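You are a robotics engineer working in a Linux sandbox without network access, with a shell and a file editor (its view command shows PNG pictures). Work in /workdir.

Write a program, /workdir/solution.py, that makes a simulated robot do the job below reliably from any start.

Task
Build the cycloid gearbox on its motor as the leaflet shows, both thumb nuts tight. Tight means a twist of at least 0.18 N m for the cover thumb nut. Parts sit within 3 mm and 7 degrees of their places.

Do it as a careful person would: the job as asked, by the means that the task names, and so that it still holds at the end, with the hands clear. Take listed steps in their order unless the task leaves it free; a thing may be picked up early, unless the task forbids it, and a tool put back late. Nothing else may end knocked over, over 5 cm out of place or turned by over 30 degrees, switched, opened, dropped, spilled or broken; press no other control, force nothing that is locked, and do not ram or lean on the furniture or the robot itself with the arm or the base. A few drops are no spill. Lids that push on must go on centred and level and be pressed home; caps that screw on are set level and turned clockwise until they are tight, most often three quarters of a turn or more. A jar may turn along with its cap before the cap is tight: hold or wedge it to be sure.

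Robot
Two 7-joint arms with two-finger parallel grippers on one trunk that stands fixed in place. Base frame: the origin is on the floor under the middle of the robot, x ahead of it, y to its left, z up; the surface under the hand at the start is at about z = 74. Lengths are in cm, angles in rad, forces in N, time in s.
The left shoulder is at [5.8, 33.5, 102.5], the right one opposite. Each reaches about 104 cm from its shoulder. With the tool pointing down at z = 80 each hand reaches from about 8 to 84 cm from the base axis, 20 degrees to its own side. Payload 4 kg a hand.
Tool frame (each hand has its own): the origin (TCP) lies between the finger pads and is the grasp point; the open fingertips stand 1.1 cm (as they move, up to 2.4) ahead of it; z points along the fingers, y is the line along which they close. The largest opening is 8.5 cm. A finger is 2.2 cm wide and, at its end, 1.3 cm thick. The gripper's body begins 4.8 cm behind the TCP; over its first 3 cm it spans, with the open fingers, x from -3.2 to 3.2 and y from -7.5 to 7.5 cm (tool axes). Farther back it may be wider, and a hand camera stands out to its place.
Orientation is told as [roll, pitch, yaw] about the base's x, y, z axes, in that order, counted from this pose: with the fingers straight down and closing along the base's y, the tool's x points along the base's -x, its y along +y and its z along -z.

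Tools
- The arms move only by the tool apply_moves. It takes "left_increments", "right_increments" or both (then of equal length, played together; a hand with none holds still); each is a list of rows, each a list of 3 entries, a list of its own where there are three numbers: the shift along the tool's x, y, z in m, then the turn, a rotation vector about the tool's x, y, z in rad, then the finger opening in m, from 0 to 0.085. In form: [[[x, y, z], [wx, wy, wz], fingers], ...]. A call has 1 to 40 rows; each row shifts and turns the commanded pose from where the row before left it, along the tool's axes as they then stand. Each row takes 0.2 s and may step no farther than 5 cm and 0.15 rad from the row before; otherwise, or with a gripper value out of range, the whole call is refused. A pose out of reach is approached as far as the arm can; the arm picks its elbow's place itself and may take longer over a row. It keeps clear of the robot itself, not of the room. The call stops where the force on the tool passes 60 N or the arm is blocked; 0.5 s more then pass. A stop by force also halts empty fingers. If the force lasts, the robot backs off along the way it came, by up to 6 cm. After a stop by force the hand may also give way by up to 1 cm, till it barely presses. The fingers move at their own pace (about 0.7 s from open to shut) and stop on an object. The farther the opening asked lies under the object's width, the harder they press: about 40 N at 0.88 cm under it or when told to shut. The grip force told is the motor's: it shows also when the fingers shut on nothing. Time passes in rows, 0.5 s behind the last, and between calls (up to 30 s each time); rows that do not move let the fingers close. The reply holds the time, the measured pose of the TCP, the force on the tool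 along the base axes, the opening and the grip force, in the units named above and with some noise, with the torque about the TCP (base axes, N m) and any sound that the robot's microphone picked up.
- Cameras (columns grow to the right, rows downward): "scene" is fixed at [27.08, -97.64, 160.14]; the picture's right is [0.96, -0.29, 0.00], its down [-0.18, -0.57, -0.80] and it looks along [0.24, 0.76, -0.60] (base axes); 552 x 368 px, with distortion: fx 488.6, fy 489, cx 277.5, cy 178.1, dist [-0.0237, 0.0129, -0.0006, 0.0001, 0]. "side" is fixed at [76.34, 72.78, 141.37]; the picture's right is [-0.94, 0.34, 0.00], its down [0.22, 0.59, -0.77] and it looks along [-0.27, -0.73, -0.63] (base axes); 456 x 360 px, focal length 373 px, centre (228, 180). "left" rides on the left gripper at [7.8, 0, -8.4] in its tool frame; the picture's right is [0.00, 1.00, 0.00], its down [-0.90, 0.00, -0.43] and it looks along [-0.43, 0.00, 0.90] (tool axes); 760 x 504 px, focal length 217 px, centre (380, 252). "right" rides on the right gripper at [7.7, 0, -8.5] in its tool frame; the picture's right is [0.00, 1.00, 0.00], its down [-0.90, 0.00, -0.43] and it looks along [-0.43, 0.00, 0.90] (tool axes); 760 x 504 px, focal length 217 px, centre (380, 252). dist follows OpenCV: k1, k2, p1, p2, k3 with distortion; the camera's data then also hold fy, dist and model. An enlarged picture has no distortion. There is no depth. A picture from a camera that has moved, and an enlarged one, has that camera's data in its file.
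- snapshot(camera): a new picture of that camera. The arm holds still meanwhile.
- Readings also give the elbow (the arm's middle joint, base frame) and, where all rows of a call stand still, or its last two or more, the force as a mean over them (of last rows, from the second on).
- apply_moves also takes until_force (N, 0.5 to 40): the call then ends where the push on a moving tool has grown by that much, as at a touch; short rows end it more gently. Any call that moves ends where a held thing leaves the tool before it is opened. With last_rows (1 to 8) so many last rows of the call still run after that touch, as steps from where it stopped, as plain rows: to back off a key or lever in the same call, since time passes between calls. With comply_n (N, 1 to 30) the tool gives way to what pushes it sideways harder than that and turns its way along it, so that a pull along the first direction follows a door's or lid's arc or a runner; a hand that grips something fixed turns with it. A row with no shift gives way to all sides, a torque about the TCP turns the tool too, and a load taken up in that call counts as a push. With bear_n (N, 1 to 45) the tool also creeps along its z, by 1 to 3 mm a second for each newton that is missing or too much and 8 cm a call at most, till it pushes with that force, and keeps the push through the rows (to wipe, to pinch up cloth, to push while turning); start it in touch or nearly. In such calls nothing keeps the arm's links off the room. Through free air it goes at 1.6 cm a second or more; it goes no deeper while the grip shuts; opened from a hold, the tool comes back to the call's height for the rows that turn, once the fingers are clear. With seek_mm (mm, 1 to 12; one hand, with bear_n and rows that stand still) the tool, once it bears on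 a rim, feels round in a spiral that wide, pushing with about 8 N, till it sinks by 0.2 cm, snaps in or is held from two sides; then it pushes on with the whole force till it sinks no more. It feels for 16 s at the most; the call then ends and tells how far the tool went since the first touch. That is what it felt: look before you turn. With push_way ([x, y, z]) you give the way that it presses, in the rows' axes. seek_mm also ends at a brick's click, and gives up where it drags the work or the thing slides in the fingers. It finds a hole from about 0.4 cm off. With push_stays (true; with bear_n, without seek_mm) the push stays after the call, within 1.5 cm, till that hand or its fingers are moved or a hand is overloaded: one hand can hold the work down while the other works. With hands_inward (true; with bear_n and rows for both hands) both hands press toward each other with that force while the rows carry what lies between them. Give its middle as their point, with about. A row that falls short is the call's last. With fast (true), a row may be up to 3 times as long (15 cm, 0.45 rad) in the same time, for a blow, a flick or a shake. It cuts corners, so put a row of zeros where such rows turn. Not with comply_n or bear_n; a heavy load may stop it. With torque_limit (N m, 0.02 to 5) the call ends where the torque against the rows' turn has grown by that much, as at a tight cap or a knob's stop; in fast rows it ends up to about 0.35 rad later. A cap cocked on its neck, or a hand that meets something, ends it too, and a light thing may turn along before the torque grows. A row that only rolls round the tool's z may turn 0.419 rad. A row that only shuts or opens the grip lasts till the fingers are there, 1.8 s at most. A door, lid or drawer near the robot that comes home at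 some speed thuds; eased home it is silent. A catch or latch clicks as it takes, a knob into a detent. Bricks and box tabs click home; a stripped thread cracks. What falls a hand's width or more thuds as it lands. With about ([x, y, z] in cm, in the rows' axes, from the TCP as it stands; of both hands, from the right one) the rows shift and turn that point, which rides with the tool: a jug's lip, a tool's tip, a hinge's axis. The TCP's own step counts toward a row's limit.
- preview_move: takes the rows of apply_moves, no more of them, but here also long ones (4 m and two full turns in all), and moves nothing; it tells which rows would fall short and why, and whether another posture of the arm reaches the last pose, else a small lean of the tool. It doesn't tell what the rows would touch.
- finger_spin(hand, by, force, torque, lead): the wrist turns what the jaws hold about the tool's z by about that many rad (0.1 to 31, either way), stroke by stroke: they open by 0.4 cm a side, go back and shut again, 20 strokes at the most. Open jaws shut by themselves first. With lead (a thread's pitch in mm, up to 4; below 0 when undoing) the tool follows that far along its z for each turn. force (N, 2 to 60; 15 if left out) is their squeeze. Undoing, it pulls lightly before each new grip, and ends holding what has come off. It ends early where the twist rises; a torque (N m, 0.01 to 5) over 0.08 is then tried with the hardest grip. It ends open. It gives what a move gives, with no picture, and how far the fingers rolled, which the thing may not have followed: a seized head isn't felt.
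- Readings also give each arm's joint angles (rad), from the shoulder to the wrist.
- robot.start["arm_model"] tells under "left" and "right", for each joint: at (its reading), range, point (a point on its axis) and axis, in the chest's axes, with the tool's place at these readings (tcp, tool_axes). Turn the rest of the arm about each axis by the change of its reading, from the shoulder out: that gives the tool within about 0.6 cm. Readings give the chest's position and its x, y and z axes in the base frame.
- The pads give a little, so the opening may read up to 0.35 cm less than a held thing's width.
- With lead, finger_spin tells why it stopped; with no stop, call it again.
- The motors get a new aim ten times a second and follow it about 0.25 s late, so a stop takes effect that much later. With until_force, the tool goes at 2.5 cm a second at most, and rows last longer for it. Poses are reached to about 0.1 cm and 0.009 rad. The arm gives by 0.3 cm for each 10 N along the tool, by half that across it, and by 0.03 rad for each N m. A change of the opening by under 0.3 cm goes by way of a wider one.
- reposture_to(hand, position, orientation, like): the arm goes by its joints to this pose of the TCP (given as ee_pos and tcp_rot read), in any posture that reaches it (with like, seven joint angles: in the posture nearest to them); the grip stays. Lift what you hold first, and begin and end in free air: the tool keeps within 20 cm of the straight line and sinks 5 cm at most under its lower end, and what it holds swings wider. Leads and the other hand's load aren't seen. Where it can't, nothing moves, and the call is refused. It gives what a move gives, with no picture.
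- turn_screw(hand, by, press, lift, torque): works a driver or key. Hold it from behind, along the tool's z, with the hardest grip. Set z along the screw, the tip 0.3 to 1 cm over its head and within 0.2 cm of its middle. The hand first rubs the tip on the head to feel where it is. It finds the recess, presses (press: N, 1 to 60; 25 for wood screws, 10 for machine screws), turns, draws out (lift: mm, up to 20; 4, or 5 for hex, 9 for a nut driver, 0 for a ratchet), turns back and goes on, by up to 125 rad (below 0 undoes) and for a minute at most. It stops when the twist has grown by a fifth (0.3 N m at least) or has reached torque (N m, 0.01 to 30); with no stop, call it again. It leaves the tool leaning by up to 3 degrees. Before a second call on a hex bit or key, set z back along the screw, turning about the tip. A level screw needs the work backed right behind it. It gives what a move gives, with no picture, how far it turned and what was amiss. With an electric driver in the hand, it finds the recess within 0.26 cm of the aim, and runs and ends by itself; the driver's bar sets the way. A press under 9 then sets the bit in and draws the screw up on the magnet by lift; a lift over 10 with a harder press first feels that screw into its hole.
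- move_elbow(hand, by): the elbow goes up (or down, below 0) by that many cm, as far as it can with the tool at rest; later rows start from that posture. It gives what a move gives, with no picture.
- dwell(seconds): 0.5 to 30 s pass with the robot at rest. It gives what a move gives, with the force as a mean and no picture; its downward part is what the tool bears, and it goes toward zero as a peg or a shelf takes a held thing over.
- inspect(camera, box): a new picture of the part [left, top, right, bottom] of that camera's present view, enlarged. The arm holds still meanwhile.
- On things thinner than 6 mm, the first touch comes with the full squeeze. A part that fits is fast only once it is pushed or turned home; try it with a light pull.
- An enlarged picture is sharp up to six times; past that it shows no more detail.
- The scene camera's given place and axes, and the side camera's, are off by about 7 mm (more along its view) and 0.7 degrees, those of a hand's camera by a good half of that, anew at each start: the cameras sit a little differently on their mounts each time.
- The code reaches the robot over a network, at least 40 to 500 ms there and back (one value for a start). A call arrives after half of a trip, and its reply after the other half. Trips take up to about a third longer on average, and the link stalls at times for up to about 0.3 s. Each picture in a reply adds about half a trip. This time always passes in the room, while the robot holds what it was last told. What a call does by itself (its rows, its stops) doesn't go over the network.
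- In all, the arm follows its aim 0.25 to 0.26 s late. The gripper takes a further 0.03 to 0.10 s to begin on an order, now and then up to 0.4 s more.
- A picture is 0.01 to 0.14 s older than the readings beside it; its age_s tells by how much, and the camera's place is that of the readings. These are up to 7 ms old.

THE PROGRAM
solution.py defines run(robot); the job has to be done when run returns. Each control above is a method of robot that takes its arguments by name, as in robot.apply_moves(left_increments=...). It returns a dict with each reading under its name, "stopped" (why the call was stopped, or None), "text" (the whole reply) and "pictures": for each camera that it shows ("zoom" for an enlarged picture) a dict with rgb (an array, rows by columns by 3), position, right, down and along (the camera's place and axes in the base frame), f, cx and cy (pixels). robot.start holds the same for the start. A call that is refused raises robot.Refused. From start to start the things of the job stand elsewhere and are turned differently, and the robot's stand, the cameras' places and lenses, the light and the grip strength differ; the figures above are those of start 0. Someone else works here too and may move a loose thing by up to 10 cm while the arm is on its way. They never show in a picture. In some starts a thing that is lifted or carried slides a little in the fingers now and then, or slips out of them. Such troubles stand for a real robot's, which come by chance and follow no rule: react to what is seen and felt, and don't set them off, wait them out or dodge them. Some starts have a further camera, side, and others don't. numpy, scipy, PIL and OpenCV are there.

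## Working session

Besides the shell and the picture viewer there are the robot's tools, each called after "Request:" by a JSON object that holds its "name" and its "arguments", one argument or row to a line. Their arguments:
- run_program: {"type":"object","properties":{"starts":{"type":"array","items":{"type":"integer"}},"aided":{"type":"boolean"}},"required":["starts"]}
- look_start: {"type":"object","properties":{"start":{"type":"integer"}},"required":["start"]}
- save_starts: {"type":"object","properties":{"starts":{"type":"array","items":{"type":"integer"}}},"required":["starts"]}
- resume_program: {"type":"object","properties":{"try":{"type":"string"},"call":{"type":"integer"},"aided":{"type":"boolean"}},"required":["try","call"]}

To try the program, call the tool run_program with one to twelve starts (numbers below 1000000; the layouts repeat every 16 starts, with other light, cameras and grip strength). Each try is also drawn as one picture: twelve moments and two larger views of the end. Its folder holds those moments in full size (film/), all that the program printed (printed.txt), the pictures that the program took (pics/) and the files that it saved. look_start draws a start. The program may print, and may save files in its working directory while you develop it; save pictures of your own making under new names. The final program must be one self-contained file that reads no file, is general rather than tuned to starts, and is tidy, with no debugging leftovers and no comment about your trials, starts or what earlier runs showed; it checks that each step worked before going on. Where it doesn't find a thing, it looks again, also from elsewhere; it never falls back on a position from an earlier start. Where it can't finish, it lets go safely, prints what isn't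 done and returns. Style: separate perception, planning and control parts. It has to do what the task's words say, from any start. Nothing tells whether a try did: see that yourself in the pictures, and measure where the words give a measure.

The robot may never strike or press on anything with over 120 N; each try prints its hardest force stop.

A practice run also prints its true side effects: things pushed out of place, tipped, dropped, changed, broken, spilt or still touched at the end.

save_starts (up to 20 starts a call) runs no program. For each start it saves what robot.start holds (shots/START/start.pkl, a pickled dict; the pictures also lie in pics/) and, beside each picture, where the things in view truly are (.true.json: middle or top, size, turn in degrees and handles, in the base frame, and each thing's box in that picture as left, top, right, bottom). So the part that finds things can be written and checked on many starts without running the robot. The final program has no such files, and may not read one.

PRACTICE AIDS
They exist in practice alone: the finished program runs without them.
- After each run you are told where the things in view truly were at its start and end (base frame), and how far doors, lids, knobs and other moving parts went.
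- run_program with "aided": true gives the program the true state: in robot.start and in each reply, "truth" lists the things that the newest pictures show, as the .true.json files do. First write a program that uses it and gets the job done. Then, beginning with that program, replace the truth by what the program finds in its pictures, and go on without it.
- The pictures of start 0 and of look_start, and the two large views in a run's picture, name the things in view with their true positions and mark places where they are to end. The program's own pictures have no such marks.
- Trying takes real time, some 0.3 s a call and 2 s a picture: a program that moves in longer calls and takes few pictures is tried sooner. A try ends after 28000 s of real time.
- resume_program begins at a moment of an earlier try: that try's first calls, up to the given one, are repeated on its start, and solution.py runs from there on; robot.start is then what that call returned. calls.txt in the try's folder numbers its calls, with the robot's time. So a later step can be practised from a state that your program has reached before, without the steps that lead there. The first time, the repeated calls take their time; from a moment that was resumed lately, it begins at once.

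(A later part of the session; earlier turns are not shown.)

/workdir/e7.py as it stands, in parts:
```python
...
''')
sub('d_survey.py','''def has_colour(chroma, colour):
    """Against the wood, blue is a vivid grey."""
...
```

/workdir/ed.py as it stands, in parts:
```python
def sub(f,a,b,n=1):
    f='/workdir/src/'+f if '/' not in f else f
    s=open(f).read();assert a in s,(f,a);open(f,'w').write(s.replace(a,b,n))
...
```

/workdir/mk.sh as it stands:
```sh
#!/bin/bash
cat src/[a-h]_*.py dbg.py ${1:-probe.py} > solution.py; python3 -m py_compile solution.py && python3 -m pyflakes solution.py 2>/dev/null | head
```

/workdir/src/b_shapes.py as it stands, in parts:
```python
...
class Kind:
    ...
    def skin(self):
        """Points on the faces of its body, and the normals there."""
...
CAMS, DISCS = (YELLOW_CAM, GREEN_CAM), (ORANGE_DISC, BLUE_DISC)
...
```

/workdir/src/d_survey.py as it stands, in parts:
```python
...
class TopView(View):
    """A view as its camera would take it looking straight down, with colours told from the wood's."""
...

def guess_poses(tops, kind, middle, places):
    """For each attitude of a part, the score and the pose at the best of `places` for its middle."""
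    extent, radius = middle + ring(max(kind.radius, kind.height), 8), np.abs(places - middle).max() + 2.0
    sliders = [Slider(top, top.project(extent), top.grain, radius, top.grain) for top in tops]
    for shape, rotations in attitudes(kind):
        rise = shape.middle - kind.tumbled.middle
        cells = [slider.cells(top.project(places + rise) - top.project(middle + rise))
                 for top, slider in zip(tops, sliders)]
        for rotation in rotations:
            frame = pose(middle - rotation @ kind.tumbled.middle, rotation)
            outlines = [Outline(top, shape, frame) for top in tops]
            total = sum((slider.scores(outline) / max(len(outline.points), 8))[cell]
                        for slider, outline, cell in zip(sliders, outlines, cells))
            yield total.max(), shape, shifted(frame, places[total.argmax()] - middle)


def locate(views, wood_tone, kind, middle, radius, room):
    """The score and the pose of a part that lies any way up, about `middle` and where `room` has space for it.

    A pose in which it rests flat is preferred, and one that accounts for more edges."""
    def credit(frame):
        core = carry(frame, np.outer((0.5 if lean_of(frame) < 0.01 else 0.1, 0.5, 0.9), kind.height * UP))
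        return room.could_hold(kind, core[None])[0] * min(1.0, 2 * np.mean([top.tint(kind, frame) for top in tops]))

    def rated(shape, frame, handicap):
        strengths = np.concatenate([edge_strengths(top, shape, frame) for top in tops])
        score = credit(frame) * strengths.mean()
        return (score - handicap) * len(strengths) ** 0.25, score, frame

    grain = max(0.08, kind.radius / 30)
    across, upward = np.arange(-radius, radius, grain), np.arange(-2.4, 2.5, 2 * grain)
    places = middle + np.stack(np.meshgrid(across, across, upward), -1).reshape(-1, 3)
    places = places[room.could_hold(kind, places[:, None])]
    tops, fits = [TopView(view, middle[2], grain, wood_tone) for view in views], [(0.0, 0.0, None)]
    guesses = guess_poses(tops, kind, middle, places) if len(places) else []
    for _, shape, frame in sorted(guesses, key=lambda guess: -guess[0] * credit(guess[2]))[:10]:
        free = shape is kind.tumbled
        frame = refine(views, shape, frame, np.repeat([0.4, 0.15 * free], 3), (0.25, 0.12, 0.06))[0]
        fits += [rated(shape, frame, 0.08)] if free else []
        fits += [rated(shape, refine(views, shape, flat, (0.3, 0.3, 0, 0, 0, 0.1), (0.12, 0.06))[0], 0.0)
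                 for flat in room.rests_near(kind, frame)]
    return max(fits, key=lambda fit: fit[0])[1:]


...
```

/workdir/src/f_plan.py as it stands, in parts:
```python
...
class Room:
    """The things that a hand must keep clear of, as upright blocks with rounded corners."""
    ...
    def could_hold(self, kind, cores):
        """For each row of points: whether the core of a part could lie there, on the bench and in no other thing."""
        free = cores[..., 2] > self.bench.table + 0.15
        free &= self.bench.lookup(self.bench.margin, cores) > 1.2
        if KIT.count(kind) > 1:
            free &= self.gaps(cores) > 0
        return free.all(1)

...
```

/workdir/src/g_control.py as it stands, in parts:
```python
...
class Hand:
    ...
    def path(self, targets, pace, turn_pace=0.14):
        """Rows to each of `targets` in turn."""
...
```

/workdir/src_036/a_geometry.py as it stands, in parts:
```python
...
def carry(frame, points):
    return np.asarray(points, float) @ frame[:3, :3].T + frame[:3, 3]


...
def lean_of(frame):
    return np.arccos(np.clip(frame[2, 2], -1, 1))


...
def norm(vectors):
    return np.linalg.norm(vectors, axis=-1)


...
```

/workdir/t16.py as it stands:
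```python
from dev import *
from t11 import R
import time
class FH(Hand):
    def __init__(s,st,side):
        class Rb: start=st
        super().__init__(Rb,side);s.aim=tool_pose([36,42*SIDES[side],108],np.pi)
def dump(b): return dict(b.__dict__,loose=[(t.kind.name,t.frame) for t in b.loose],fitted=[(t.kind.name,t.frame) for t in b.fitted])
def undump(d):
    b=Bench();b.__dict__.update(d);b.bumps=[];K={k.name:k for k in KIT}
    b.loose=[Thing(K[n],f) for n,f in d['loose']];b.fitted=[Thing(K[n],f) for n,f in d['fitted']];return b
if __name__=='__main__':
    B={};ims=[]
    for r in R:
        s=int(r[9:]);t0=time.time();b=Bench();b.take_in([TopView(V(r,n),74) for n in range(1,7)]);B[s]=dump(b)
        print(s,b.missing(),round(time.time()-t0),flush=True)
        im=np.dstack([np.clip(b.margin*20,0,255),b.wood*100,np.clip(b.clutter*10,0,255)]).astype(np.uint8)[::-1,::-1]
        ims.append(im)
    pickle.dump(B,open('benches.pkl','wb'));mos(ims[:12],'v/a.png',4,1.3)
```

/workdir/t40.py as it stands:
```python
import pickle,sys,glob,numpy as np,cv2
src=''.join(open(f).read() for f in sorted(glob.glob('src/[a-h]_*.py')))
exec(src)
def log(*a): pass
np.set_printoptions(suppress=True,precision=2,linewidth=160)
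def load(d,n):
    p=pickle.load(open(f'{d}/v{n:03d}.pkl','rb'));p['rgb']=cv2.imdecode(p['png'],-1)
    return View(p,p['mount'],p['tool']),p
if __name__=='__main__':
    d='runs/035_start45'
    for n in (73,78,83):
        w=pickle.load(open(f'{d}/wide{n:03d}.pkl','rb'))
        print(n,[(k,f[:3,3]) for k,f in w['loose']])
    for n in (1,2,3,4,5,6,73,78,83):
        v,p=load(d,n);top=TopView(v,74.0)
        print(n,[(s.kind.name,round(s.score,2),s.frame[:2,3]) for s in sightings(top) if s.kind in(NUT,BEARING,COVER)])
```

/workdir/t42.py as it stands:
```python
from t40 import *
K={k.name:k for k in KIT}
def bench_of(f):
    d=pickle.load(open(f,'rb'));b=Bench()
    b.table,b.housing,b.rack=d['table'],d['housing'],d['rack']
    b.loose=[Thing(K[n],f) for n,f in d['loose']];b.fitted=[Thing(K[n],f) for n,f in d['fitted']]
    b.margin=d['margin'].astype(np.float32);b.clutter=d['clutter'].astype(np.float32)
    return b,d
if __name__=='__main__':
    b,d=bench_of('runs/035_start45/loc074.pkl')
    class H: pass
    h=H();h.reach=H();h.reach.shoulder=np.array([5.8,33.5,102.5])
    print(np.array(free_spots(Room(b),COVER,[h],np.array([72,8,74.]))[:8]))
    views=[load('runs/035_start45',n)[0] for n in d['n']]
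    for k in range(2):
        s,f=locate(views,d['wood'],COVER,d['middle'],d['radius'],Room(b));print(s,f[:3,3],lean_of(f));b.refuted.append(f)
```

```bash
cd /workdir && cat src/c_vision.py
```

```text
# ======================================================================================
# Perception: pictures, and fitting the edges of a known shape to them
# ======================================================================================

class View:
    """A picture and its camera. `mount` is the camera's offset from its stated place."""

    def __init__(self, picture, mount=np.zeros(6), tool=None):
        self.rgb = picture["rgb"]
        self.focal = picture["f"]
        self.centre = np.array([picture["cx"], picture["cy"]]) - 0.5
        self.stated = stated_camera(picture)
        self.tool = tool
        self.remount(mount)
        self._tones = None

    def remount(self, mount):
        self.camera = self.stated @ pose(mount[:3], turn(mount[3:]))
        self.eye = self.camera[:3, 3]
        return self

    def project(self, points):
        local = (np.asarray(points, float) - self.eye) @ self.camera[:3, :3]
        return self.centre + self.focal * local[..., :2] / np.maximum(local[..., 2:], 1e-3)

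    def rays(self, pixels):
        flat = (np.asarray(pixels, float) - self.centre) / self.focal
        return np.concatenate([flat, np.ones_like(flat[..., :1])], -1) @ self.camera[:3, :3].T

    def on_level(self, pixels, height):
        rays = self.rays(pixels)
        return self.eye + rays * (height - self.eye[2]) / np.minimum(rays[..., 2:], -1e-3)

    def cm_per_pixel(self, point):
        return ((point - self.eye) @ self.camera[:3, 2]) / self.focal

    def shows(self, pixels, border=2):
        size = np.array(self.rgb.shape[1::-1])
        return np.all((pixels >= border) & (pixels < size - border), axis=-1)

    @property
    def tones(self):
        """Log brightness, red over green and blue over green; their steps ignore the light."""
        if self._tones is None:
            level = 0.15 * float(np.median(self.rgb)) + 5
            logs = np.log(cv2.GaussianBlur(self.rgb.astype(np.float32), (0, 0), 0.8) + level)
            red, green, blue = cv2.split(logs)
            self._tones = cv2.merge([(red + green + blue) / 3, red - green, blue - green])
        return self._tones


def stated_camera(picture):
    u, _, v = np.linalg.svd(np.array([picture["right"], picture["down"], picture["along"]]).T)
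    return pose(picture["position"], u @ v)


def sample(image, pixels):
    pixels = np.asarray(pixels, np.float32)
    return cv2.remap(image, pixels[..., 0], pixels[..., 1], cv2.INTER_LINEAR,
                     borderMode=cv2.BORDER_REPLICATE)


class Outline:
    """The edges of a shape that a view can show with the shape at a given pose."""

    def __init__(self, view, shape, frame, grip=None, screens=()):
        eye = carry(inverse(frame), view.eye)
        points, tangents, sides, polar = shape.edges_from(eye)
        world = carry(frame, points)
        pixels = view.project(world)
        keep = view.shows(pixels, 4)
        if grip is not None:
            keep &= ~behind_fingers(view, world, grip)
        for screen, place in screens:
            back = inverse(place)
            keep &= ~screen.hides(carry(back, world), carry(back, view.eye))
        along = unit(view.project(carry(frame, points + 0.01 * tangents)) - pixels)
        normals = np.stack([along[:, 1], -along[:, 0]], 1)
        outward = view.project(carry(frame, points + 0.01 * sides)) - pixels
        normals *= np.where(np.sum(outward * normals, 1) < 0, -1, 1)[:, None]
        self.view = view
        self.points, self.pixels, self.normals, self.polar = points[keep], pixels[keep], normals[keep], polar[keep]
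        self.found = self.weights = None

    def lock_on(self, reach):
        """Finds the picture's edge across each point, within `reach` pixels."""
        steps = np.arange(-np.ceil(reach) - 1, np.ceil(reach) + 1.01, 0.5)
        lines = self.pixels[:, None] + steps[None, :, None] * self.normals[:, None]
        slope = 2 * np.gradient(sample(self.view.tones, lines), axis=1)
        polar = self.polar[:, None]
        strength = np.where(polar == 0, norm(slope), np.maximum(slope[..., 0] * polar, 0))
        peak = np.zeros_like(strength, bool)
        peak[:, 1:-1] = (strength[:, 1:-1] >= strength[:, :-2]) & (strength[:, 1:-1] > strength[:, 2:])
        appeal = np.sqrt(strength) * peak * np.exp(-0.5 * (steps / reach) ** 2)
        best = np.clip(appeal.argmax(1), 1, len(steps) - 2)
        rows = np.arange(len(best))
        before, top, after = (strength[rows, best + k] for k in (-1, 0, 1))
        fraction = np.clip(0.5 * (before - after) / np.minimum(before - 2 * top + after, -1e-6), -1, 1)
        self.found = self.pixels + (steps[best] + 0.5 * fraction)[:, None] * self.normals
        self.weights = np.clip((top * peak[rows, best] - 0.008) / 0.025, 0, 1)
        return self

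    def misses(self, frame):
        return np.sum((self.view.project(carry(frame, self.points)) - self.found) * self.normals, 1)


def behind_fingers(view, points, grip):
    """Which points the fingers of the camera's own hand hide, at the opening `grip`."""
    back = inverse(view.tool)
    eye, local = carry(back, view.eye), carry(back, points)
    path = local[:, None] + np.linspace(0.005, 0.6, 60)[None, :, None] * (eye - local)[:, None]
    x, y, z = np.abs(path[..., 0]), np.abs(path[..., 1]) - grip / 2, path[..., 2] - finger_tip(grip)
    finger = (x < 1.2) & (y > -0.05) & (y < 1.45) & (z < 0.1) & (z > -3.7)
    knuckle = (x < 2.1) & (y > -0.3) & (y < 3.4) & (z <= -3.5)
    body = (x < 3.3) & (path[..., 2] < -4.6)
    return np.any(finger | knuckle | body, axis=1)


class Slider:
    """Scores outlines that lie among `pixels` at every shift across the picture of up to `radius`."""

    def __init__(self, view, pixels, resolution, radius, grain):
        self.low = np.maximum(pixels.min(0) - radius / resolution - 8, 0).astype(int)
        high = (pixels.max(0) + radius / resolution + 9).astype(int)
        self.scale = min(1.0, resolution / grain)
        self.span = int(np.ceil(radius * self.scale / resolution))
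        tones = cv2.resize(view.tones[self.low[1]:high[1], self.low[0]:high[0]], None, fx=self.scale, fy=self.scale,
                           interpolation=cv2.INTER_AREA)
        self.down, self.across = np.gradient(cv2.GaussianBlur(tones, (0, 0), 0.8), axis=(0, 1))
        self.layers = {}

    def layer(self, direction, polar):
        if (direction, polar) not in self.layers:
            cos, sin = np.float32(heading(direction * TAU / 16)[:2])
            slope, skew = cos * self.across + sin * self.down, sin * self.across - cos * self.down
            strength = (norm(slope) if polar == 0 else slope[..., 0] * polar) - 0.5 * norm(skew)
            self.layers[direction, polar] = np.pad(strength / (np.abs(strength) + 0.04), self.span)
        return self.layers[direction, polar]

    def scores(self, outline):
        size = 2 * self.span + 1
        spots = np.round((outline.pixels - self.low + 0.5) * self.scale - 0.5).astype(int)
        spots = np.clip(spots, 0, np.array(self.down.shape[1::-1]) - 1)
        directions = np.round(np.arctan2(*outline.normals.T[::-1]) * 16 / TAU).astype(int) % 16
        total = np.zeros((size, size), np.float32)
        for (u, v), direction, polar in zip(spots.tolist(), directions.tolist(), outline.polar.tolist()):
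            total += self.layer(direction, polar)[v:v + size, u:u + size]
        return total

    def cells(self, shifts):
        """The rows and columns of the scores for shifts given in pixels."""
        return tuple(np.clip(np.round(shifts * self.scale).astype(int) + self.span, 0, 2 * self.span).T[::-1])


def search(view, shape, frames, radius, grain=0.05, grip=None, screens=()):
    """Slides each of `frames` across the picture by up to `radius`; gives (score, pose), best first."""
    outlines = [(frame, Outline(view, shape, frame, grip, screens)) for frame in frames]
    outlines = [(frame, outline) for frame, outline in outlines if len(outline.points) >= 8]
    if not outlines:
        return []
    pixels = [outline.pixels for _, outline in outlines]
    slider = Slider(view, np.vstack(pixels), view.cm_per_pixel(carry(frames[0], shape.middle)), radius, grain)
    results = []
    for frame, outline in outlines:
        total = slider.scores(outline) / max(len(outline.points), 0.8 * max(map(len, pixels)))
        v, u = np.unravel_index(total.argmax(), total.shape)
        anchor = carry(frame, shape.middle)
        pixel = view.project(anchor) + (np.array([u, v]) - slider.span) / slider.scale
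        results.append((float(total[v, u]), shifted(frame, view.on_level(pixel, anchor[2]) - anchor)))
    return sorted(results, key=lambda result: -result[0])


def refine(views, shape, frame, spread, reaches=(0.12, 0.06, 0.035), grip=None, screens=(), prior=None,
           axes=np.eye(3)):
    """Fits the pose to the edges in `views`; gives it and the share of edges that agree with it.

    `spread` tells how far the pose may lie from `prior`: three shifts, then three turns, along `axes`."""
    prior = frame if prior is None else prior
    pivot = carry(prior, shape.middle)
    spread = np.maximum(spread, 1e-4)

    def placed(values):
        change = values * spread
        return pose(pivot + axes @ change[:3], turn(axes @ change[3:])) @ shifted(prior, -pivot)

    offsets = np.array([carry(frame, shape.middle) - pivot, turn_vector(frame[:3, :3] @ prior[:3, :3].T)])
    values = np.where(spread > 1e-4, (offsets @ axes).ravel() / spread, 0)
    outlines = []
    for reach in (*reaches, reaches[-1]):
        outlines = [Outline(view, shape, placed(values), grip, screens) for view in views]
        outlines = [outline.lock_on(max(1.5, reach / outline.view.cm_per_pixel(pivot)))
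                    for outline in outlines if len(outline.points) >= 8]
        if not outlines:
            return frame, 0.0

        def costs(change):
            trial = values + change
            terms = [trial]
            for outline in outlines:
                width = max(0.6, 0.25 * reach / outline.view.cm_per_pixel(pivot))
                miss = outline.misses(placed(trial)) / width
                terms.append(0.7 * outline.weights * np.sign(miss) * np.sqrt(np.log1p(miss ** 2)))
            return np.concatenate(terms)

        values = values + least_squares(costs, np.zeros(6), method="lm", max_nfev=80, xtol=1e-4, ftol=1e-4).x
    frame = placed(values)
    agree = [(np.abs(outline.misses(frame)) < max(1.0, 0.02 / outline.view.cm_per_pixel(pivot)))
             & (outline.weights > 0.3) for outline in outlines]
    return frame, float(np.mean(np.concatenate(agree)))


def calibrate(views, shape, frame):
    """Fits the camera's mount and the pose of a level shape to many views of it.

    Gives both, and the typical miss in pixels."""
    outlines = []
    for view in views:
        for _, start in search(view, shape, [frame], 2.0):
            fitted, agreement = refine([view], shape, start, (0.5, 0.5, 0.5, 0, 0, 0.04), (0.2, 0.1, 0.05))
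            if agreement > 0.3:
                outlines.append(Outline(view, shape, fitted).lock_on(2.5))
    if len(outlines) < 5:
        return np.zeros(6), frame, np.inf

    def misses(values):
        for outline in outlines:
            outline.view.remount(values[:6])
        terms = [outline.weights * outline.misses(upright(values[6:9], values[9])) for outline in outlines]
        return np.concatenate(terms + [values[:6] / np.repeat([1.0, 0.015], 3)])

    values = np.r_[np.zeros(6), frame[:3, 3], yaw_of(frame)]
    for width in (5.0, 0.7):
        values = least_squares(misses, values, loss="soft_l1", f_scale=width, x_scale="jac").x
    return values[:6], upright(values[6:9], values[9]), float(np.median(np.abs(misses(values))))


def edge_strengths(view, shape, frame, grip=None):
    """How well the picture shows each point on the edges of a shape at just this pose."""
    outline = Outline(view, shape, frame, grip)
    if len(outline.points) < 8:
        return np.zeros(8)
    across, along = (norm(np.subtract(*sample(view.tones, [outline.pixels + step, outline.pixels - step])))
                     for step in (1.5 * outline.normals, 1.5 * outline.normals[:, ::-1] * [1, -1]))
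    strength = across - 0.5 * along
    return strength / (np.abs(strength) + 0.1)


def edge_score(view, shape, frame, grip):
    return float(edge_strengths(view, shape, frame, grip).mean())


def fit_flat(views, housing):
    """Turns the pose of the housing so that its x points the way of the shaft's flat."""
    return max((housing, housing @ upright((0, 0, 0), np.pi)),
               key=lambda frame: sum(edge_score(view, SHAFT_BACK, frame, None) for view in views))


def fit_pins(view, frame, grip):
    """Turns the pose of the flange so that its pins lie where the picture shows them."""
    turns = FLANGE.yaws(0.01)
    scores = np.array([edge_score(view, FLANGE_PINS, frame @ upright((0, 0, 0), yaw), grip) for yaw in turns])
    scores += 0.6 * (np.roll(scores, 1) + np.roll(scores, -1))
    return frame @ upright((0, 0, 0), wrap(turns[scores.argmax()], LOBE_PITCH))


def finger_middle(view, grip):
    """Where along the tool's y the picture shows the middle between the fingers."""
    across = np.arange(-190, 191) * 0.01
    points = [[(1.1, y, finger_tip(grip) - back) for y in across + np.sign(across) * (grip / 2 - 0.25)]
              for back in np.linspace(0.3, 2.0, 16)]
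    brightness = sample(view.tones[..., 0], view.project(carry(view.tool, points)))
    edges = np.sqrt(np.median(np.abs(np.gradient(brightness, axis=1)), 0)) * (np.abs(across) > 0.045)
    edges -= edges.mean()
    return 0.005 * (np.convolve(edges, edges)[330:431].argmax() - 50)


def greyness(view, frame):
    """By how much the top of a roller at `frame` is greyer than the rest of the picture."""
    blue_over_red = view.tones[..., 2] - view.tones[..., 1]
    spots = view.project(carry(frame, ring(0.2, 8) + ROLLER_LENGTH * UP))
    return np.median(sample(blue_over_red, spots[None])) - np.median(blue_over_red[::4, ::4])


def fit_standing(view, kind, frame, radius, grip, screens=()):
    """The score and the pose of an upright part within `radius` of `frame`."""
    keyed = kind.period > 0 and kind is not FLANGE
    turns = wrap(kind.yaws(0.1 / kind.radius), kind.period) if keyed else [0.0]
    frames = [frame @ upright((0, 0, 0), yaw) for yaw in turns]
    if kind is ROLLER and radius > 0.6:
        steps = np.arange(0.3 - radius, radius, 0.6)
        results = search(view, kind.shape, [shifted(frame, (x, y, 0)) for x in steps for y in steps], 0.4, grip=grip)
        results = ((score, found) for score, found in results if greyness(view, found) > 0.12
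                   and not behind_fingers(view, carry(found, [kind.shape.middle]), grip)[0])
    else:
        results = iter(search(view, kind.shape, frames, radius, grip=grip, screens=screens))
    for score, found in results:
        found = refine([view], kind.shape, found, (0.3, 0.3, 0, 0, 0, 0.1 * keyed), grip=grip, screens=screens)[0]
        rescored = search(view, kind.shape, [found], 0.05, grip=grip, screens=screens)
        return max([score] + [best for best, _ in rescored]), found
    return 0.0, frame


def fit_roller_in_hand(view, frame, grip):
    """Finds each end of the roller along the pads; the foot is likelier where it hangs as it did."""
    across = np.cross(view.tool[:3, 1], frame[:3, 2])
    shifts = np.arange(-50, 51) * 0.02

    def end(shape, expected, doubt):
        scores = np.array([edge_score(view, shape, shifted(frame, shift * across), grip) for shift in shifts])
        best = (scores - doubt * (1 - np.exp(-((shifts - expected) / 0.12) ** 2))).argmax()
        near = np.maximum(scores - 0.7 * scores[best], 1e-6) * (np.abs(shifts - shifts[best]) < 0.05)
        return scores[best], np.average(shifts, weights=near)

    score, top = end(ROLLER.shape, 0.0, 0.05)
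    clarity, foot = end(ROLLER_FOOT, top, 0.22)
    foot = top + (foot - top) * np.clip((clarity - 0.15) / 0.15, 0, 1)
    swing = turn(np.cross(frame[:3, 2], across) * (top - foot) / ROLLER_LENGTH)
    return score, pose(frame[:3, 3] + foot * across, swing @ frame[:3, :3])


def fit_in_hand(view, kind, frame, grip):
    """The score and the pose of a part that sits between the fingers about at `frame`.

    It may have slid along the pads or turned; a tall part may also have swung about the line of closing."""
    axes = view.tool[:3, :3]
    if kind not in DISCS:
        off_middle = carry(inverse(view.tool), carry(frame, kind.tip * UP))[1] - finger_middle(view, grip)
        frame = shifted(frame, -off_middle * axes[:, 1])
    if kind is ROLLER:
        return fit_roller_in_hand(view, frame, grip)
    pivot, tall = carry(frame, kind.shape.middle), kind is FLANGE
    keyed = kind.period > 0 and not tall
    swings = np.arange(-3, 4) * 0.04 if tall else [0.0]
    spins = np.arange(-3, 4) * 0.08 / kind.radius if keyed else [0.0]
    frames = [pose(pivot + slide * axes[:, 0], turn(swing * axes[:, 1]) @ turn(spin * frame[:3, 2]))
              @ shifted(frame, -pivot) for slide in np.arange(-2, 3) * 0.25 for swing in swings for spin in spins]
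    score, found = (search(view, kind.shape, frames, 0.14, grip=grip) + [(0.0, frame)])[0]
    level = turn(np.cross(axes[:, 2], -frame[:3, 2])) @ axes
    spread = (0.3, 0.3, 0, 0, 0.1 * tall, 0.1 * keyed)
    found = refine([view], kind.shape, found, spread, grip=grip, prior=frame, axes=level)[0]
    return score, fit_pins(view, found, grip) if kind is FLANGE else found
```

```bash
cd /workdir && cat > t45.py <<'EOF'
from t42 import *
for d_,n in (('037_start33',80),('037_start36',48),('037_start36',63),('037_start36',115),('037_start36',25),('037_start36',135)):
    b,d=bench_of(f'runs/{d_}/loc{n:03d}.pkl');kind=K[d['kind']]
    views=[load('runs/'+d_,k)[0] for k in d['n']]
    room=Room(b);middle=d['middle'];radius=d['radius']
    grain = max(0.08, kind.radius / 30)
    across, upward = np.arange(-radius, radius, grain), np.arange(-2.4, 2.5, 2 * grain)
    places = middle + np.stack(np.meshgrid(across, across, upward), -1).reshape(-1, 3)
    places = places[room.could_hold(kind, places[:, None])]
    tops=[TopView(view, middle[2], grain, d['wood']) for view in views]
    g=sorted(guess_poses(tops,kind,middle,places),key=lambda g:-g[0])
    print(d_,n,[(round(float(s),2),round(np.degrees(lean_of(f))),round(carry(f,[0,0,.6])[2],1)) for s,_,f in g[:10]])
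    print('   ',[(i,round(float(s),2),round(np.degrees(lean_of(f))),carry(f,[0,0,.6]).round(1)) for i,(s,_,f) in enumerate(g) if lean_of(f)>2.9][:3])
EOF
python3 t45.py
```

```text
037_start33 80 [(2.21, 169, np.float64(74.3)), (2.2, 169, np.float64(74.3)), (2.2, 169, np.float64(74.4)), (2.18, 169, np.float64(74.1)), (2.15, 169, np.float64(74.3)), (2.15, 180, np.float64(74.3)), (2.15, 146, np.float64(74.1)), (2.14, 146, np.float64(74.3)), (2.13, 135, np.float64(74.1)), (2.13, 158, np.float64(74.1))]
    [(0, 2.21, 169, array([81.6, 13.9, 74.3])), (1, 2.2, 169, array([81.6, 13.9, 74.3])), (2, 2.2, 169, array([81.5, 13.9, 74.4]))]
037_start36 48 [(2.13, 169, np.float64(74.1)), (2.13, 169, np.float64(74.3)), (2.11, 169, np.float64(74.1)), (2.1, 146, np.float64(74.3)), (2.1, 169, np.float64(74.3)), (2.1, 157, np.float64(74.3)), (2.1, 158, np.float64(74.3)), (2.09, 146, np.float64(74.3)), (2.08, 180, np.float64(74.3)), (2.07, 158, np.float64(74.3))]
    [(0, 2.13, 169, array([ 80.7, -12.8,  74.1])), (1, 2.13, 169, array([ 80.7, -12.9,  74.3])), (2, 2.11, 169, array([ 80.7, -12.8,  74.1]))]
037_start36 63 [(2.2, 146, np.float64(74.3)), (2.2, 169, np.float64(74.4)), (2.2, 169, np.float64(74.4)), (2.2, 169, np.float64(74.4)), (2.18, 146, np.float64(74.3)), (2.18, 169, np.float64(74.3)), (2.17, 157, np.float64(74.3)), (2.16, 158, np.float64(74.3)), (2.16, 180, np.float64(74.3)), (2.15, 169, np.float64(74.3))]
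    [(1, 2.2, 169, array([ 84.7, -16.3,  74.4])), (2, 2.2, 169, array([ 84.7, -16.2,  74.4])), (3, 2.2, 169, array([ 84.7, -16.2,  74.4]))]
037_start36 115 [(2.24, 169, np.float64(74.3)), (2.21, 169, np.float64(74.4)), (2.21, 169, np.float64(74.1)), (2.19, 146, np.float64(74.3)), (2.19, 157, np.float64(74.4)), (2.19, 158, np.float64(74.3)), (2.18, 169, np.float64(74.3)), (2.18, 180, np.float64(74.3)), (2.17, 169, np.float64(74.3)), (2.17, 158, np.float64(74.3))]
    [(0, 2.24, 169, array([72.2, 11.8, 74.3])), (1, 2.21, 169, array([72.1, 11.8, 74.4])), (2, 2.21, 169, array([72.2, 11.8, 74.1]))]
037_start36 25 [(2.19, 169, np.float64(74.3)), (2.18, 169, np.float64(74.3)), (2.17, 169, np.float64(74.3)), (2.14, 158, np.float64(74.1)), (2.14, 169, np.float64(74.4)), (2.14, 169, np.float64(74.4)), (2.13, 169, np.float64(74.4)), (2.12, 180, np.float64(74.1)), (2.11, 157, np.float64(74.1)), (2.11, 157, np.float64(74.3))]
    [(0, 2.19, 169, array([ 68.4, -29.4,  74.3])), (1, 2.18, 169, array([ 68.5, -29.4,  74.3])), (2, 2.17, 169, array([ 68.4, -29.5,  74.3]))]
037_start36 135 [(2.17, 169, np.float64(74.3)), (2.15, 169, np.float64(74.3)), (2.11, 169, np.float64(74.4)), (2.1, 169, np.float64(74.6)), (2.1, 169, np.float64(74.4)), (2.1, 180, np.float64(74.3)), (2.09, 169, np.float64(74.3)), (2.06, 157, np.float64(74.4)), (2.05, 157, np.float64(74.4)), (2.05, 157, np.float64(74.3))]
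    [(0, 2.17, 169, array([67.4, 15.3, 74.3])), (1, 2.15, 169, array([67.4, 15.4, 74.3])), (2, 2.11, 169, array([67.5, 15.4, 74.4]))]
```

```bash
cd /workdir && cat t34.py; cat ed.py; ls runs/*/loc*.pkl | cut -d/ -f2 | cut -d_ -f1 | uniq -c
```

```text
from t16 import *
import os
B=load('benches.pkl');K={k.name:k for k in KIT}
def bench_of(d,s):
    b=undump(B[s%16]);b.map_surroundings()
    b.table,b.housing,b.rack=d['table'],d['housing'],d['rack']
    b.loose=[Thing(K.get(n,ROLLER),f) for n,f in d['loose']];b.fitted=[Thing(K[n],f) for n,f in d['fitted']]
    if 'margin' in d: b.margin=d['margin'].astype(np.float32);b.clutter=d['clutter'].astype(np.float32)
    return b
def relocate(r,n):
    d=load(f'runs/{r}/loc{n:03d}.pkl');s=int(r.split('start')[1]);b=bench_of(d,s);kind=K[d['kind']];views=[V(r,k) for k in d['n']]
    if 'wood' not in d:
        k=1 if views[0].d['side']=='right' else 5;d['wood']=TopView(V(r,k),74).wood_tone
    t0=time.time();sc,f=locate(views,d['wood'],kind,d['middle'],d['radius'],Room(b))
    key=kind.name.split()[-1] if kind not in CAMS+DISCS else kind.name.split()[0]
    mid=d['middle'] if f is None else carry(f,[0,0,kind.height/2])
    c=sorted([x for x in d['truth'] if key in x['name'] and (key!='cover' or 'nut' not in x['name'])],key=lambda x:norm(np.array(x['centre'])-mid))[:1]
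    print(r,n,kind.name,f"was {d['score']:.2f} now {sc:.2f}",mid.round(2),None if f is None else round(np.degrees(lean_of(f))),[(x['centre'],x['tilt']) for x in c],f'{time.time()-t0:.0f}s',flush=True)
    return d,views,kind,f,b
if __name__=='__main__':
    r=sys.argv[1]
    for n in [int(x) for x in sys.argv[2:]] or sorted(int(f[-7:-4]) for f in glob.glob(f'runs/{r}/loc*.pkl')): relocate(r,n)
def sub(f,a,b,n=1):
    f='/workdir/src/'+f if '/' not in f else f
    s=open(f).read();assert a in s,(f,a);open(f,'w').write(s.replace(a,b,n))
def between(f,a,b,new):
    f='/workdir/src/'+f if '/' not in f else f
    s=open(f).read();i=s.index(a);j=s.index(b,i+1) if b else len(s);open(f,'w').write(s[:i]+new+s[j:])
     25 028
    153 029
      2 030
      3 031
      1 033
      6 034
     11 035
     18 036
     41 037
```

```bash
cd /workdir && python3 - <<'EOF'
from ed import *
sub('d_survey.py','''def guess_poses(tops, kind, middle, places):
    """For each attitude of a part, the score and the pose at the best of `places` for its middle."""''','''def guess_poses(tops, kind, middle, places, table):
    """For each attitude of a part, the score and the pose at the best of `places` for its middle."""''')
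sub('d_survey.py','''            yield total.max(), shape''','''            lowest = places[:, 2] + ((kind.skin[0] - kind.tumbled.middle) @ rotation[2]).min()
            total = np.where(lowest > table - 0.25, total, -1.0)
            yield total.max(), shape''')
sub('d_survey.py','guess_poses(tops, kind, middle, places) if','guess_poses(tops, kind, middle, places, room.bench.table) if')
EOF
cat > t46.py <<'EOF'
from t42 import *
import time,os
def relocate(f):
    r=os.path.dirname(f);b,d=bench_of(f);kind=K[d['kind']];views=[load(r,k)[0] for k in d['n']]
    t0=time.time();sc,fr=locate(views,d['wood'],kind,d['middle'],d['radius'],Room(b))
    key=kind.name.split()[-1] if kind not in CAMS+DISCS else kind.name.split()[0]
    mid=d['middle'] if fr is None else carry(fr,[0,0,kind.height/2])
    c=sorted([x for x in d['truth'] if key in x['name'] and (key!='cover' or 'nut' not in x['name'])],key=lambda x:norm(np.array(x['centre'])-mid))[:1]
    o=d['frame'];ol=None if o is None else round(np.degrees(lean_of(o)));nl=None if fr is None else round(np.degrees(lean_of(fr)))
    same=o is not None and fr is not None and abs(ol-nl)<4 and norm(carry(o,[0,0,kind.height/2])-mid)<.15 and abs(sc-d['score'])<.04
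    print('same' if same else 'DIFF',f[5:],kind.name,f"was {d['score']:.2f} {ol} now {sc:.2f} {nl}",mid.round(1),[(x['centre'],x['tilt']) for x in c],f'{time.time()-t0:.0f}s',flush=True)
if __name__=='__main__':
    import multiprocessing as mp
    fs=sorted(f for p in sys.argv[1:] for f in glob.glob(f'runs/{p}*/loc*.pkl'))
    with mp.Pool(2) as p: p.map(relocate,fs,1)
EOF
OMP_NUM_THREADS=1 timeout 560 python3 t46.py 034 035 036 037 > t46.out 2>&1; grep -c same t46.out; grep -v same t46.out | cut -c1-190
```

```text
66
DIFF 036_start56/loc070.pkl flange was 0.73 114 now 0.74 114 [67.2 11.5 75.9] [] 7s
DIFF 036_start56/loc074.pkl flange was 0.72 114 now 0.71 114 [67.1 11.6 75.9] [] 7s
DIFF 036_start56/loc078.pkl flange was 0.72 114 now 0.69 114 [67.1 11.5 75.9] [] 7s
DIFF 036_start56/loc082.pkl flange was 0.72 114 now 0.69 114 [67.1 11.6 75.9] [] 8s
DIFF 036_start56/loc086.pkl flange was 0.72 114 now 0.69 114 [67.1 11.6 75.9] [] 7s
DIFF 037_start33/loc080.pkl yellow cam was 0.72 25 now 0.84 179 [81.5 13.9 74.6] [([81.6, 13.9, 74.6], 180)] 6s
DIFF 037_start36/loc025.pkl green cam was 0.61 0 now 0.83 180 [ 68.4 -29.4  74.6] [([68.3, -29.5, 74.6], 180)] 6s
DIFF 037_start36/loc048.pkl yellow cam was 0.67 25 now 0.83 179 [ 80.6 -12.8  74.6] [([80.5, -12.9, 74.6], 180)] 7s
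DIFF 037_start36/loc063.pkl green cam was 0.69 24 now 0.84 180 [ 84.7 -16.2  74.6] [([84.6, -16.2, 74.6], 180)] 7s
DIFF 037_start36/loc115.pkl green cam was 0.69 24 now 0.84 179 [72.1 11.9 74.6] [([72.0, 11.8, 74.6], 180)] 6s
```

```bash
cd /workdir && cat probe_undo.py; grep -E "fitted|TROUBLE|== step|GAVE" runs/036_start54/log.txt | cut -c1-150 | head -40
```

```text
_run=run
_os=ordered_steps
def ordered_steps(h,b): return _os(h,b)[:5]
_cw=Job.check_work
def check_work(self,hand,most):
    n=len(self.bench.fitted)-1
    if n in(1,3) and self.tries[n]==1:
        _cw(self,hand,most)
        if len(self.bench.fitted)==n+1: log('FORCED');self.bench.loosen(2)
    else: _cw(self,hand,most)
Job.check_work=check_work
def run(robot):
    try: _run(Counted(robot))
    except Exception:
        import traceback;log(traceback.format_exc());raise
[49] == step 0 187
[65] fitted 25 yellow cam 0.70 [ 0.197 -0.023 -0.   ] -1.6
[65] == step 1 226
[68] TROUBLE the orange disc is not where it was [67.62 24.94 80.07] 6.84
[111] fitted 34 orange disc 0.81 [ 0.216 -0.076  0.15 ] 0.6
[113] fitted 35 yellow cam 0.67 [ 0.213 -0.048 -0.   ] -3.6
[113] == step 2 355
[136] TROUBLE the green cam has slid in the fingers [ 63.41 -10.94  87.46] 2.22
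[150] TROUBLE the green cam has slipped out of the fingers [ 63.3  -10.84  87.91] 0.96
[177] fitted 46 green cam 0.71 [-0.247 -0.005  1.2  ] -0.8
[177] == step 3 539
[214] fitted 50 blue disc 0.83 [-0.192  0.     1.35 ] -0.1
[216] fitted 51 green cam 0.68 [-0.21  -0.017  1.2  ] 4.9
[216] == step 2 655
[236] TROUBLE the green cam did not come between the fingers [ 63.41 -10.94  84.1 ] 0.94
[273] fitted 59 green cam 0.70 [-0.219  0.054  1.2  ] -2.1
[273] == step 3 825
[291] fitted 62 blue disc 0.83 [-0.241  0.08   1.35 ] -0.1
[293] fitted 63 green cam 0.66 [-0.201  0.045  1.2  ] -5.1
[293] == step 2 886
[309] TROUBLE the green cam did not come between the fingers [ 63.49 -10.92  84.09] 0.96
[330] TROUBLE the green cam cannot be taken as it lies [ 68.51 -40.53  80.59] 3.95
[340] TROUBLE the green cam cannot be taken as it lies [ 73.51 -20.58  89.32] 8.51
[350] TROUBLE the green cam cannot be taken as it lies [ 73.55 -20.4   89.24] 8.52
[360] GAVE UP the green cam could not be fitted: the green cam cannot be taken as it lies
```

```bash
cd /workdir && ./mk.sh probe_undo.py
```

```text
(no output)
```

Request:
{"name": "run_program", "arguments": {
  "starts": [54,38,41],
  "aided": true
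}}

```text
start 54: the program ran to its end; ended at 686 s after 342 calls; force stops 0; side effects: none; picture: runs/038_start54/film.png
truly, at the start (base frame, cm): yellow cam middle [49.3, -6.2, 74.6], turned -84.0 degrees; orange lobed disc middle [67.4, 24.2, 74.5], turned 110.0 degrees; green cam middle [75.1, -9.8, 74.6], turned 122.0 degrees; blue lobed disc middle [56.2, 28.8, 74.5], turned -137.0 degrees; ring roller middle [50.6, -22.4, 76.9], turned -55.0 degrees; ring roller middle [53.0, -25.9, 76.9], turned -55.0 degrees; ring roller middle [55.5, -29.3, 76.9], turned -55.0 degrees; ring roller middle [57.9, -32.7, 76.9], turned -55.0 degrees; ring roller middle [54.7, -19.6, 76.9], turned -55.0 degrees; ring roller middle [57.1, -23.0, 76.9], turned -55.0 degrees; ring roller middle [59.6, -26.4, 76.9], turned -55.0 degrees; ring roller middle [62.0, -29.8, 76.9], turned -55.0 degrees; output flange middle [55.3, 10.6, 76.9], turned -40.0 degrees; ball bearing middle [73.8, 13.3, 74.5], turned 140.0 degrees; gearbox cover middle [74.4, -28.6, 74.9], turned -122.0 degrees; cover thumb nut middle [81.3, -16.0, 74.7], turned -91.0 degrees
truly, at the end (base frame, cm): yellow cam middle [63.4, -11.2, 80.8], turned -92.0 degrees; orange lobed disc middle [63.3, -11.3, 80.9], turned 63.0 degrees; green cam middle [63.4, -10.8, 82.1], turned -90.0 degrees; blue lobed disc middle [63.3, -10.8, 82.1], turned 167.0 degrees; ring roller middle [50.6, -22.4, 76.9], turned -55.0 degrees; ring roller middle [53.0, -25.9, 76.9], turned -55.0 degrees; ring roller middle [55.5, -29.3, 76.9], turned -55.0 degrees; ring roller middle [57.9, -32.7, 76.9], turned -55.0 degrees; ring roller middle [66.7, -11.0, 81.5], turned -18.0 degrees; ring roller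 middle [57.1, -23.0, 76.9], turned -55.0 degrees; ring roller middle [59.5, -26.4, 76.9], turned -55.0 degrees; ring roller middle [62.0, -29.8, 76.9], turned -55.0 degrees; output flange middle [55.3, 10.6, 76.9], turned -40.0 degrees; ball bearing middle [73.8, 13.3, 74.5], turned 140.0 degrees; gearbox cover middle [74.4, -28.6, 74.9], turned -122.0 degrees; cover thumb nut middle [81.3, -16.0, 74.7], turned -91.0 degrees
The gearbox is built and both thumb nuts are tight.

start 38: the program ran to its end; ended at 717 s after 312 calls; force stops 0; side effects: none; picture: runs/038_start38/film.png
truly, at the start (base frame, cm): yellow cam middle [49.3, -6.2, 74.6], turned -84.0 degrees; orange lobed disc middle [67.4, 24.2, 74.5], turned 110.0 degrees; green cam middle [75.1, -9.8, 74.6], turned 122.0 degrees; blue lobed disc middle [56.2, 28.8, 74.5], turned -137.0 degrees; ring roller middle [50.6, -22.4, 76.9], turned -55.0 degrees; ring roller middle [53.0, -25.9, 76.9], turned -55.0 degrees; ring roller middle [55.5, -29.3, 76.9], turned -55.0 degrees; ring roller middle [57.9, -32.7, 76.9], turned -55.0 degrees; ring roller middle [54.7, -19.6, 76.9], turned -55.0 degrees; ring roller middle [57.1, -23.0, 76.9], turned -55.0 degrees; ring roller middle [59.6, -26.4, 76.9], turned -55.0 degrees; ring roller middle [62.0, -29.8, 76.9], turned -55.0 degrees; output flange middle [55.3, 10.6, 76.9], turned -40.0 degrees; ball bearing middle [73.8, 13.3, 74.5], turned 140.0 degrees; gearbox cover middle [74.4, -28.6, 74.9], turned -122.0 degrees; cover thumb nut middle [81.3, -16.0, 74.7], turned -91.0 degrees
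truly, at the end (base frame, cm): yellow cam middle [63.4, -11.2, 80.8], turned -90.0 degrees; orange lobed disc middle [63.5, -11.3, 80.9], turned 115.0 degrees; green cam middle [63.4, -10.8, 82.1], turned -94.0 degrees; blue lobed disc middle [63.4, -10.8, 82.1], turned 168.0 degrees; ring roller middle [50.6, -22.4, 76.9], turned -55.0 degrees; ring roller middle [53.0, -25.9, 76.9], turned -55.0 degrees; ring roller middle [55.5, -29.3, 76.9], turned -55.0 degrees; ring roller middle [57.9, -32.7, 76.9], turned -55.0 degrees; ring roller middle [66.7, -11.0, 81.5], turned -18.0 degrees; ring roller middle [57.1, -23.0, 76.9], turned -55.0 degrees; ring roller middle [59.6, -26.4, 76.9], turned -55.0 degrees; ring roller middle [62.0, -29.8, 76.9], turned -55.0 degrees; output flange middle [55.3, 10.6, 76.9], turned -40.0 degrees; ball bearing middle [73.8, 13.3, 74.5], turned 140.0 degrees; gearbox cover middle [74.4, -28.6, 74.9], turned -122.0 degrees; cover thumb nut middle [81.3, -16.0, 74.7], turned -91.0 degrees
The gearbox is built and both thumb nuts are tight.

start 41: the program ran to its end; ended at 751 s after 336 calls; force stops 0; side effects: none; picture: runs/038_start41/film.png
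truly, at the start (base frame, cm): yellow cam middle [71.6, -17.1, 74.6], turned -112.0 degrees; orange lobed disc middle [60.5, 13.7, 74.5], turned 94.0 degrees; green cam middle [80.4, -20.8, 74.6], turned -149.0 degrees; blue lobed disc middle [54.4, 0.8, 74.5], turned 40.0 degrees; ring roller middle [58.3, -26.0, 76.9], turned -77.0 degrees; ring roller middle [59.3, -30.1, 76.9], turned -77.0 degrees; ring roller middle [60.2, -34.1, 76.9], turned -77.0 degrees; ring roller middle [61.2, -38.2, 76.9], turned -77.0 degrees; ring roller middle [63.2, -24.8, 76.9], turned -77.0 degrees; ring roller middle [64.1, -28.9, 76.9], turned -77.0 degrees; ring roller middle [65.1, -33.0, 76.9], turned -77.0 degrees; ring roller middle [66.0, -37.1, 76.9], turned -77.0 degrees; output flange middle [71.1, -2.3, 76.9], turned 139.0 degrees; ball bearing middle [83.3, 19.6, 74.5], turned 81.0 degrees; gearbox cover middle [82.2, -35.1, 74.9], turned -96.0 degrees; cover thumb nut middle [83.8, -10.5, 74.7], turned -172.0 degrees
truly, at the end (base frame, cm): yellow cam middle [63.4, -11.2, 80.8], turned -90.0 degrees; orange lobed disc middle [63.4, -11.3, 80.9], turned 117.0 degrees; green cam middle [63.4, -10.8, 82.1], turned -92.0 degrees; blue lobed disc middle [63.5, -10.8, 82.1], turned -39.0 degrees; ring roller middle [58.3, -26.0, 76.9], turned -77.0 degrees; ring roller middle [59.3, -30.1, 76.9], turned -77.0 degrees; ring roller middle [60.2, -34.1, 76.9], turned -77.0 degrees; ring roller middle [61.2, -38.2, 76.9], turned -77.0 degrees; ring roller middle [66.7, -11.0, 81.5], turned -107.0 degrees; ring roller middle [64.1, -28.9, 76.9], turned -77.0 degrees; ring roller middle [65.1, -33.0, 76.9], turned -77.0 degrees; ring roller middle [66.0, -37.1, 76.9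], turned -77.0 degrees; output flange middle [71.1, -2.3, 76.9], turned 139.0 degrees; ball bearing middle [83.3, 19.6, 74.5], turned 81.0 degrees; gearbox cover middle [82.2, -35.1, 74.9], turned -96.0 degrees; cover thumb nut middle [83.8, -10.5, 74.7], turned -172.0 degrees
The gearbox is built and both thumb nuts are tight.
```

```bash
cd /workdir; for s in 54 38 41; do echo "--- $s"; grep -E "FORCED|fitted|TROUBLE|GAVE|locate" runs/038_start$s/log.txt | cut -c1-150; done
```

```text
--- 54
[67] fitted 25 yellow cam 0.70 [ 0.211  0.023 -0.   ] -1.3
[91] TROUBLE the orange disc has slid in the fingers [ 63.16 -11.19  85.09] 5.67
[122] fitted 31 orange disc 0.81 [0.24  0.035 0.15 ] 0.0
[124] fitted 32 yellow cam 0.66 [ 0.217 -0.007 -0.   ] -1.8
[124] FORCED
[164] fitted 35 yellow cam 0.69 [ 0.183  0.02  -0.   ] -1.9
[181] fitted 38 orange disc 0.82 [0.262 0.01  0.15 ] -0.1
[183] fitted 39 yellow cam 0.67 [ 0.197 -0.034 -0.   ] -1.2
[203] TROUBLE the green cam has slid in the fingers [ 63.44 -10.87  87.19] 2.17
[226] fitted 45 green cam 0.70 [-0.237 -0.001  1.2  ] -0.6
[257] fitted 49 blue disc 0.83 [-0.268  0.029  1.35 ] -0.0
[259] fitted 50 green cam 0.67 [-0.213  0.029  1.2  ] 0.0
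[259] FORCED
[303] fitted 53 green cam 0.70 [-0.196  0.024  1.2  ] -0.3
[322] fitted 56 blue disc 0.83 [-0.22   0.026  1.35 ] -0.2
[324] fitted 57 green cam 0.66 [-0.201  0.018  1.2  ] -0.4
[341] fitted 60 roller 0.79 [ 0.009  3.281 -1.   ] 127.5
--- 38
[65] fitted 25 yellow cam 0.68 [ 0.194  0.049 -0.   ] -1.9
[99] fitted 29 orange disc 0.82 [ 0.167 -0.008  0.15 ] -0.0
[101] fitted 30 yellow cam 0.66 [ 0.147 -0.004 -0.   ] -0.3
[101] FORCED
[138] fitted 33 yellow cam 0.69 [ 0.168  0.006 -0.   ] -1.8
[147] TROUBLE the orange disc has slipped out of the fingers [ 63.08 -11.46  85.22] 4.3
[157] locate [36, 37, 38] orange disc at [64.   1.1 76.2] 0.83 (array([62.29,  0.66, 74.41]), 0) true [([62.4, 0.7, 74.5], 180)]
[175] fitted 41 orange disc 0.82 [0.18 0.07 0.15] -0.0
[177] fitted 42 yellow cam 0.68 [ 0.151  0.02  -0.   ] 0.2
[201] fitted 46 green cam 0.69 [-0.23   0.026  1.2  ] -0.3
[233] fitted 50 blue disc 0.83 [-0.195  0.081  1.35 ] -0.0
[235] fitted 51 green cam 0.69 [-0.226  0.002  1.2  ] 2.6
[235] FORCED
[272] fitted 54 green cam 0.70 [-0.204  0.048  1.2  ] -1.8
[292] fitted 57 blue disc 0.82 [-0.159  0.09   1.35 ] 0.3
[294] fitted 58 green cam 0.66 [-0.198  0.06   1.2  ] -4.4
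[311] fitted 61 roller 0.73 [ 0.06   3.275 -1.   ] 127.5
--- 41
[66] fitted 25 yellow cam 0.71 [ 0.246  0.043 -0.   ] -1.8
[105] fitted 30 orange disc 0.81 [0.169 0.027 0.15 ] 0.1
[107] fitted 31 yellow cam 0.67 [ 0.184 -0.001 -0.   ] -0.1
[107] FORCED
[154] fitted 34 yellow cam 0.71 [ 0.227 -0.016 -0.   ] -2.1
[178] fitted 37 orange disc 0.82 [ 0.21  -0.004  0.15 ] -0.2
[180] fitted 38 yellow cam 0.66 [ 0.198  0.032 -0.   ] -1.7
[205] fitted 42 green cam 0.70 [-0.192 -0.003  1.2  ] -0.8
[220] fitted 45 blue disc 0.82 [-0.178 -0.056  1.35 ] -0.1
[222] fitted 46 green cam 0.66 [-0.212  0.014  1.2  ] -0.5
[222] FORCED
[268] fitted 49 green cam 0.70 [-0.205  0.015  1.2  ] -2.1
[271] TROUBLE the blue disc is not where it was [62.96  4.32 80.19] 6.79
[281] locate [52, 53, 54] blue disc at [68.   6.  76.2] 0.86 (array([68.24,  5.97, 74.45]), 0) true [([68.4, 6.0, 74.5], 0)]
[317] fitted 58 blue disc 0.83 [-0.218 -0.005  1.35 ] -0.1
[319] fitted 59 green cam 0.67 [-0.177 -0.01   1.2  ] -1.7
[335] fitted 62 roller 0.81 [ 0.018  3.264 -1.   ] 60.0
```

```bash
cd /workdir && cat mont.py; python3 - <<'EOF'
import pickle,cv2,numpy as np
ims=[]
for n in (26,27,38,39,41,42):
    p=pickle.load(open(f'runs/038_start38/v{n:03d}.pkl','rb'));im=cv2.imdecode(p['png'],-1)[...,::-1]
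    im=cv2.resize(im,(570,378)).copy();cv2.putText(im,f"{n} {p['who'][0]}",(5,20),0,.6,(255,255,255),2);ims.append(im)
cv2.imwrite('m.png',np.vstack([np.hstack(ims[:3]),np.hstack(ims[3:])]))
EOF
```

```text
import sys,pickle,cv2,numpy as np
def mont(items,cols=3,W=456,H=302,out='m.png'):
    ims=[]
    for r,n in items:
        p=pickle.load(open(f'runs/{r}/v{n:03d}.pkl','rb'));im=cv2.resize(cv2.imdecode(p['png'],-1)[...,::-1],(W,H),interpolation=cv2.INTER_AREA)
        cv2.putText(im,f'{r[-2:]}:{n}',(5,20),0,0.6,(0,0,255),2);ims.append(im)
    while len(ims)%cols: ims.append(0*ims[0])
    cv2.imwrite(out,np.vstack([np.hstack(ims[i:i+cols]) for i in range(0,len(ims),cols)]))
if __name__=='__main__':
    items=[];r=None
    for a in sys.argv[1:]:
        if '_' in a: r=a
        else: items.append((r,int(a)))
    mont(items)
```

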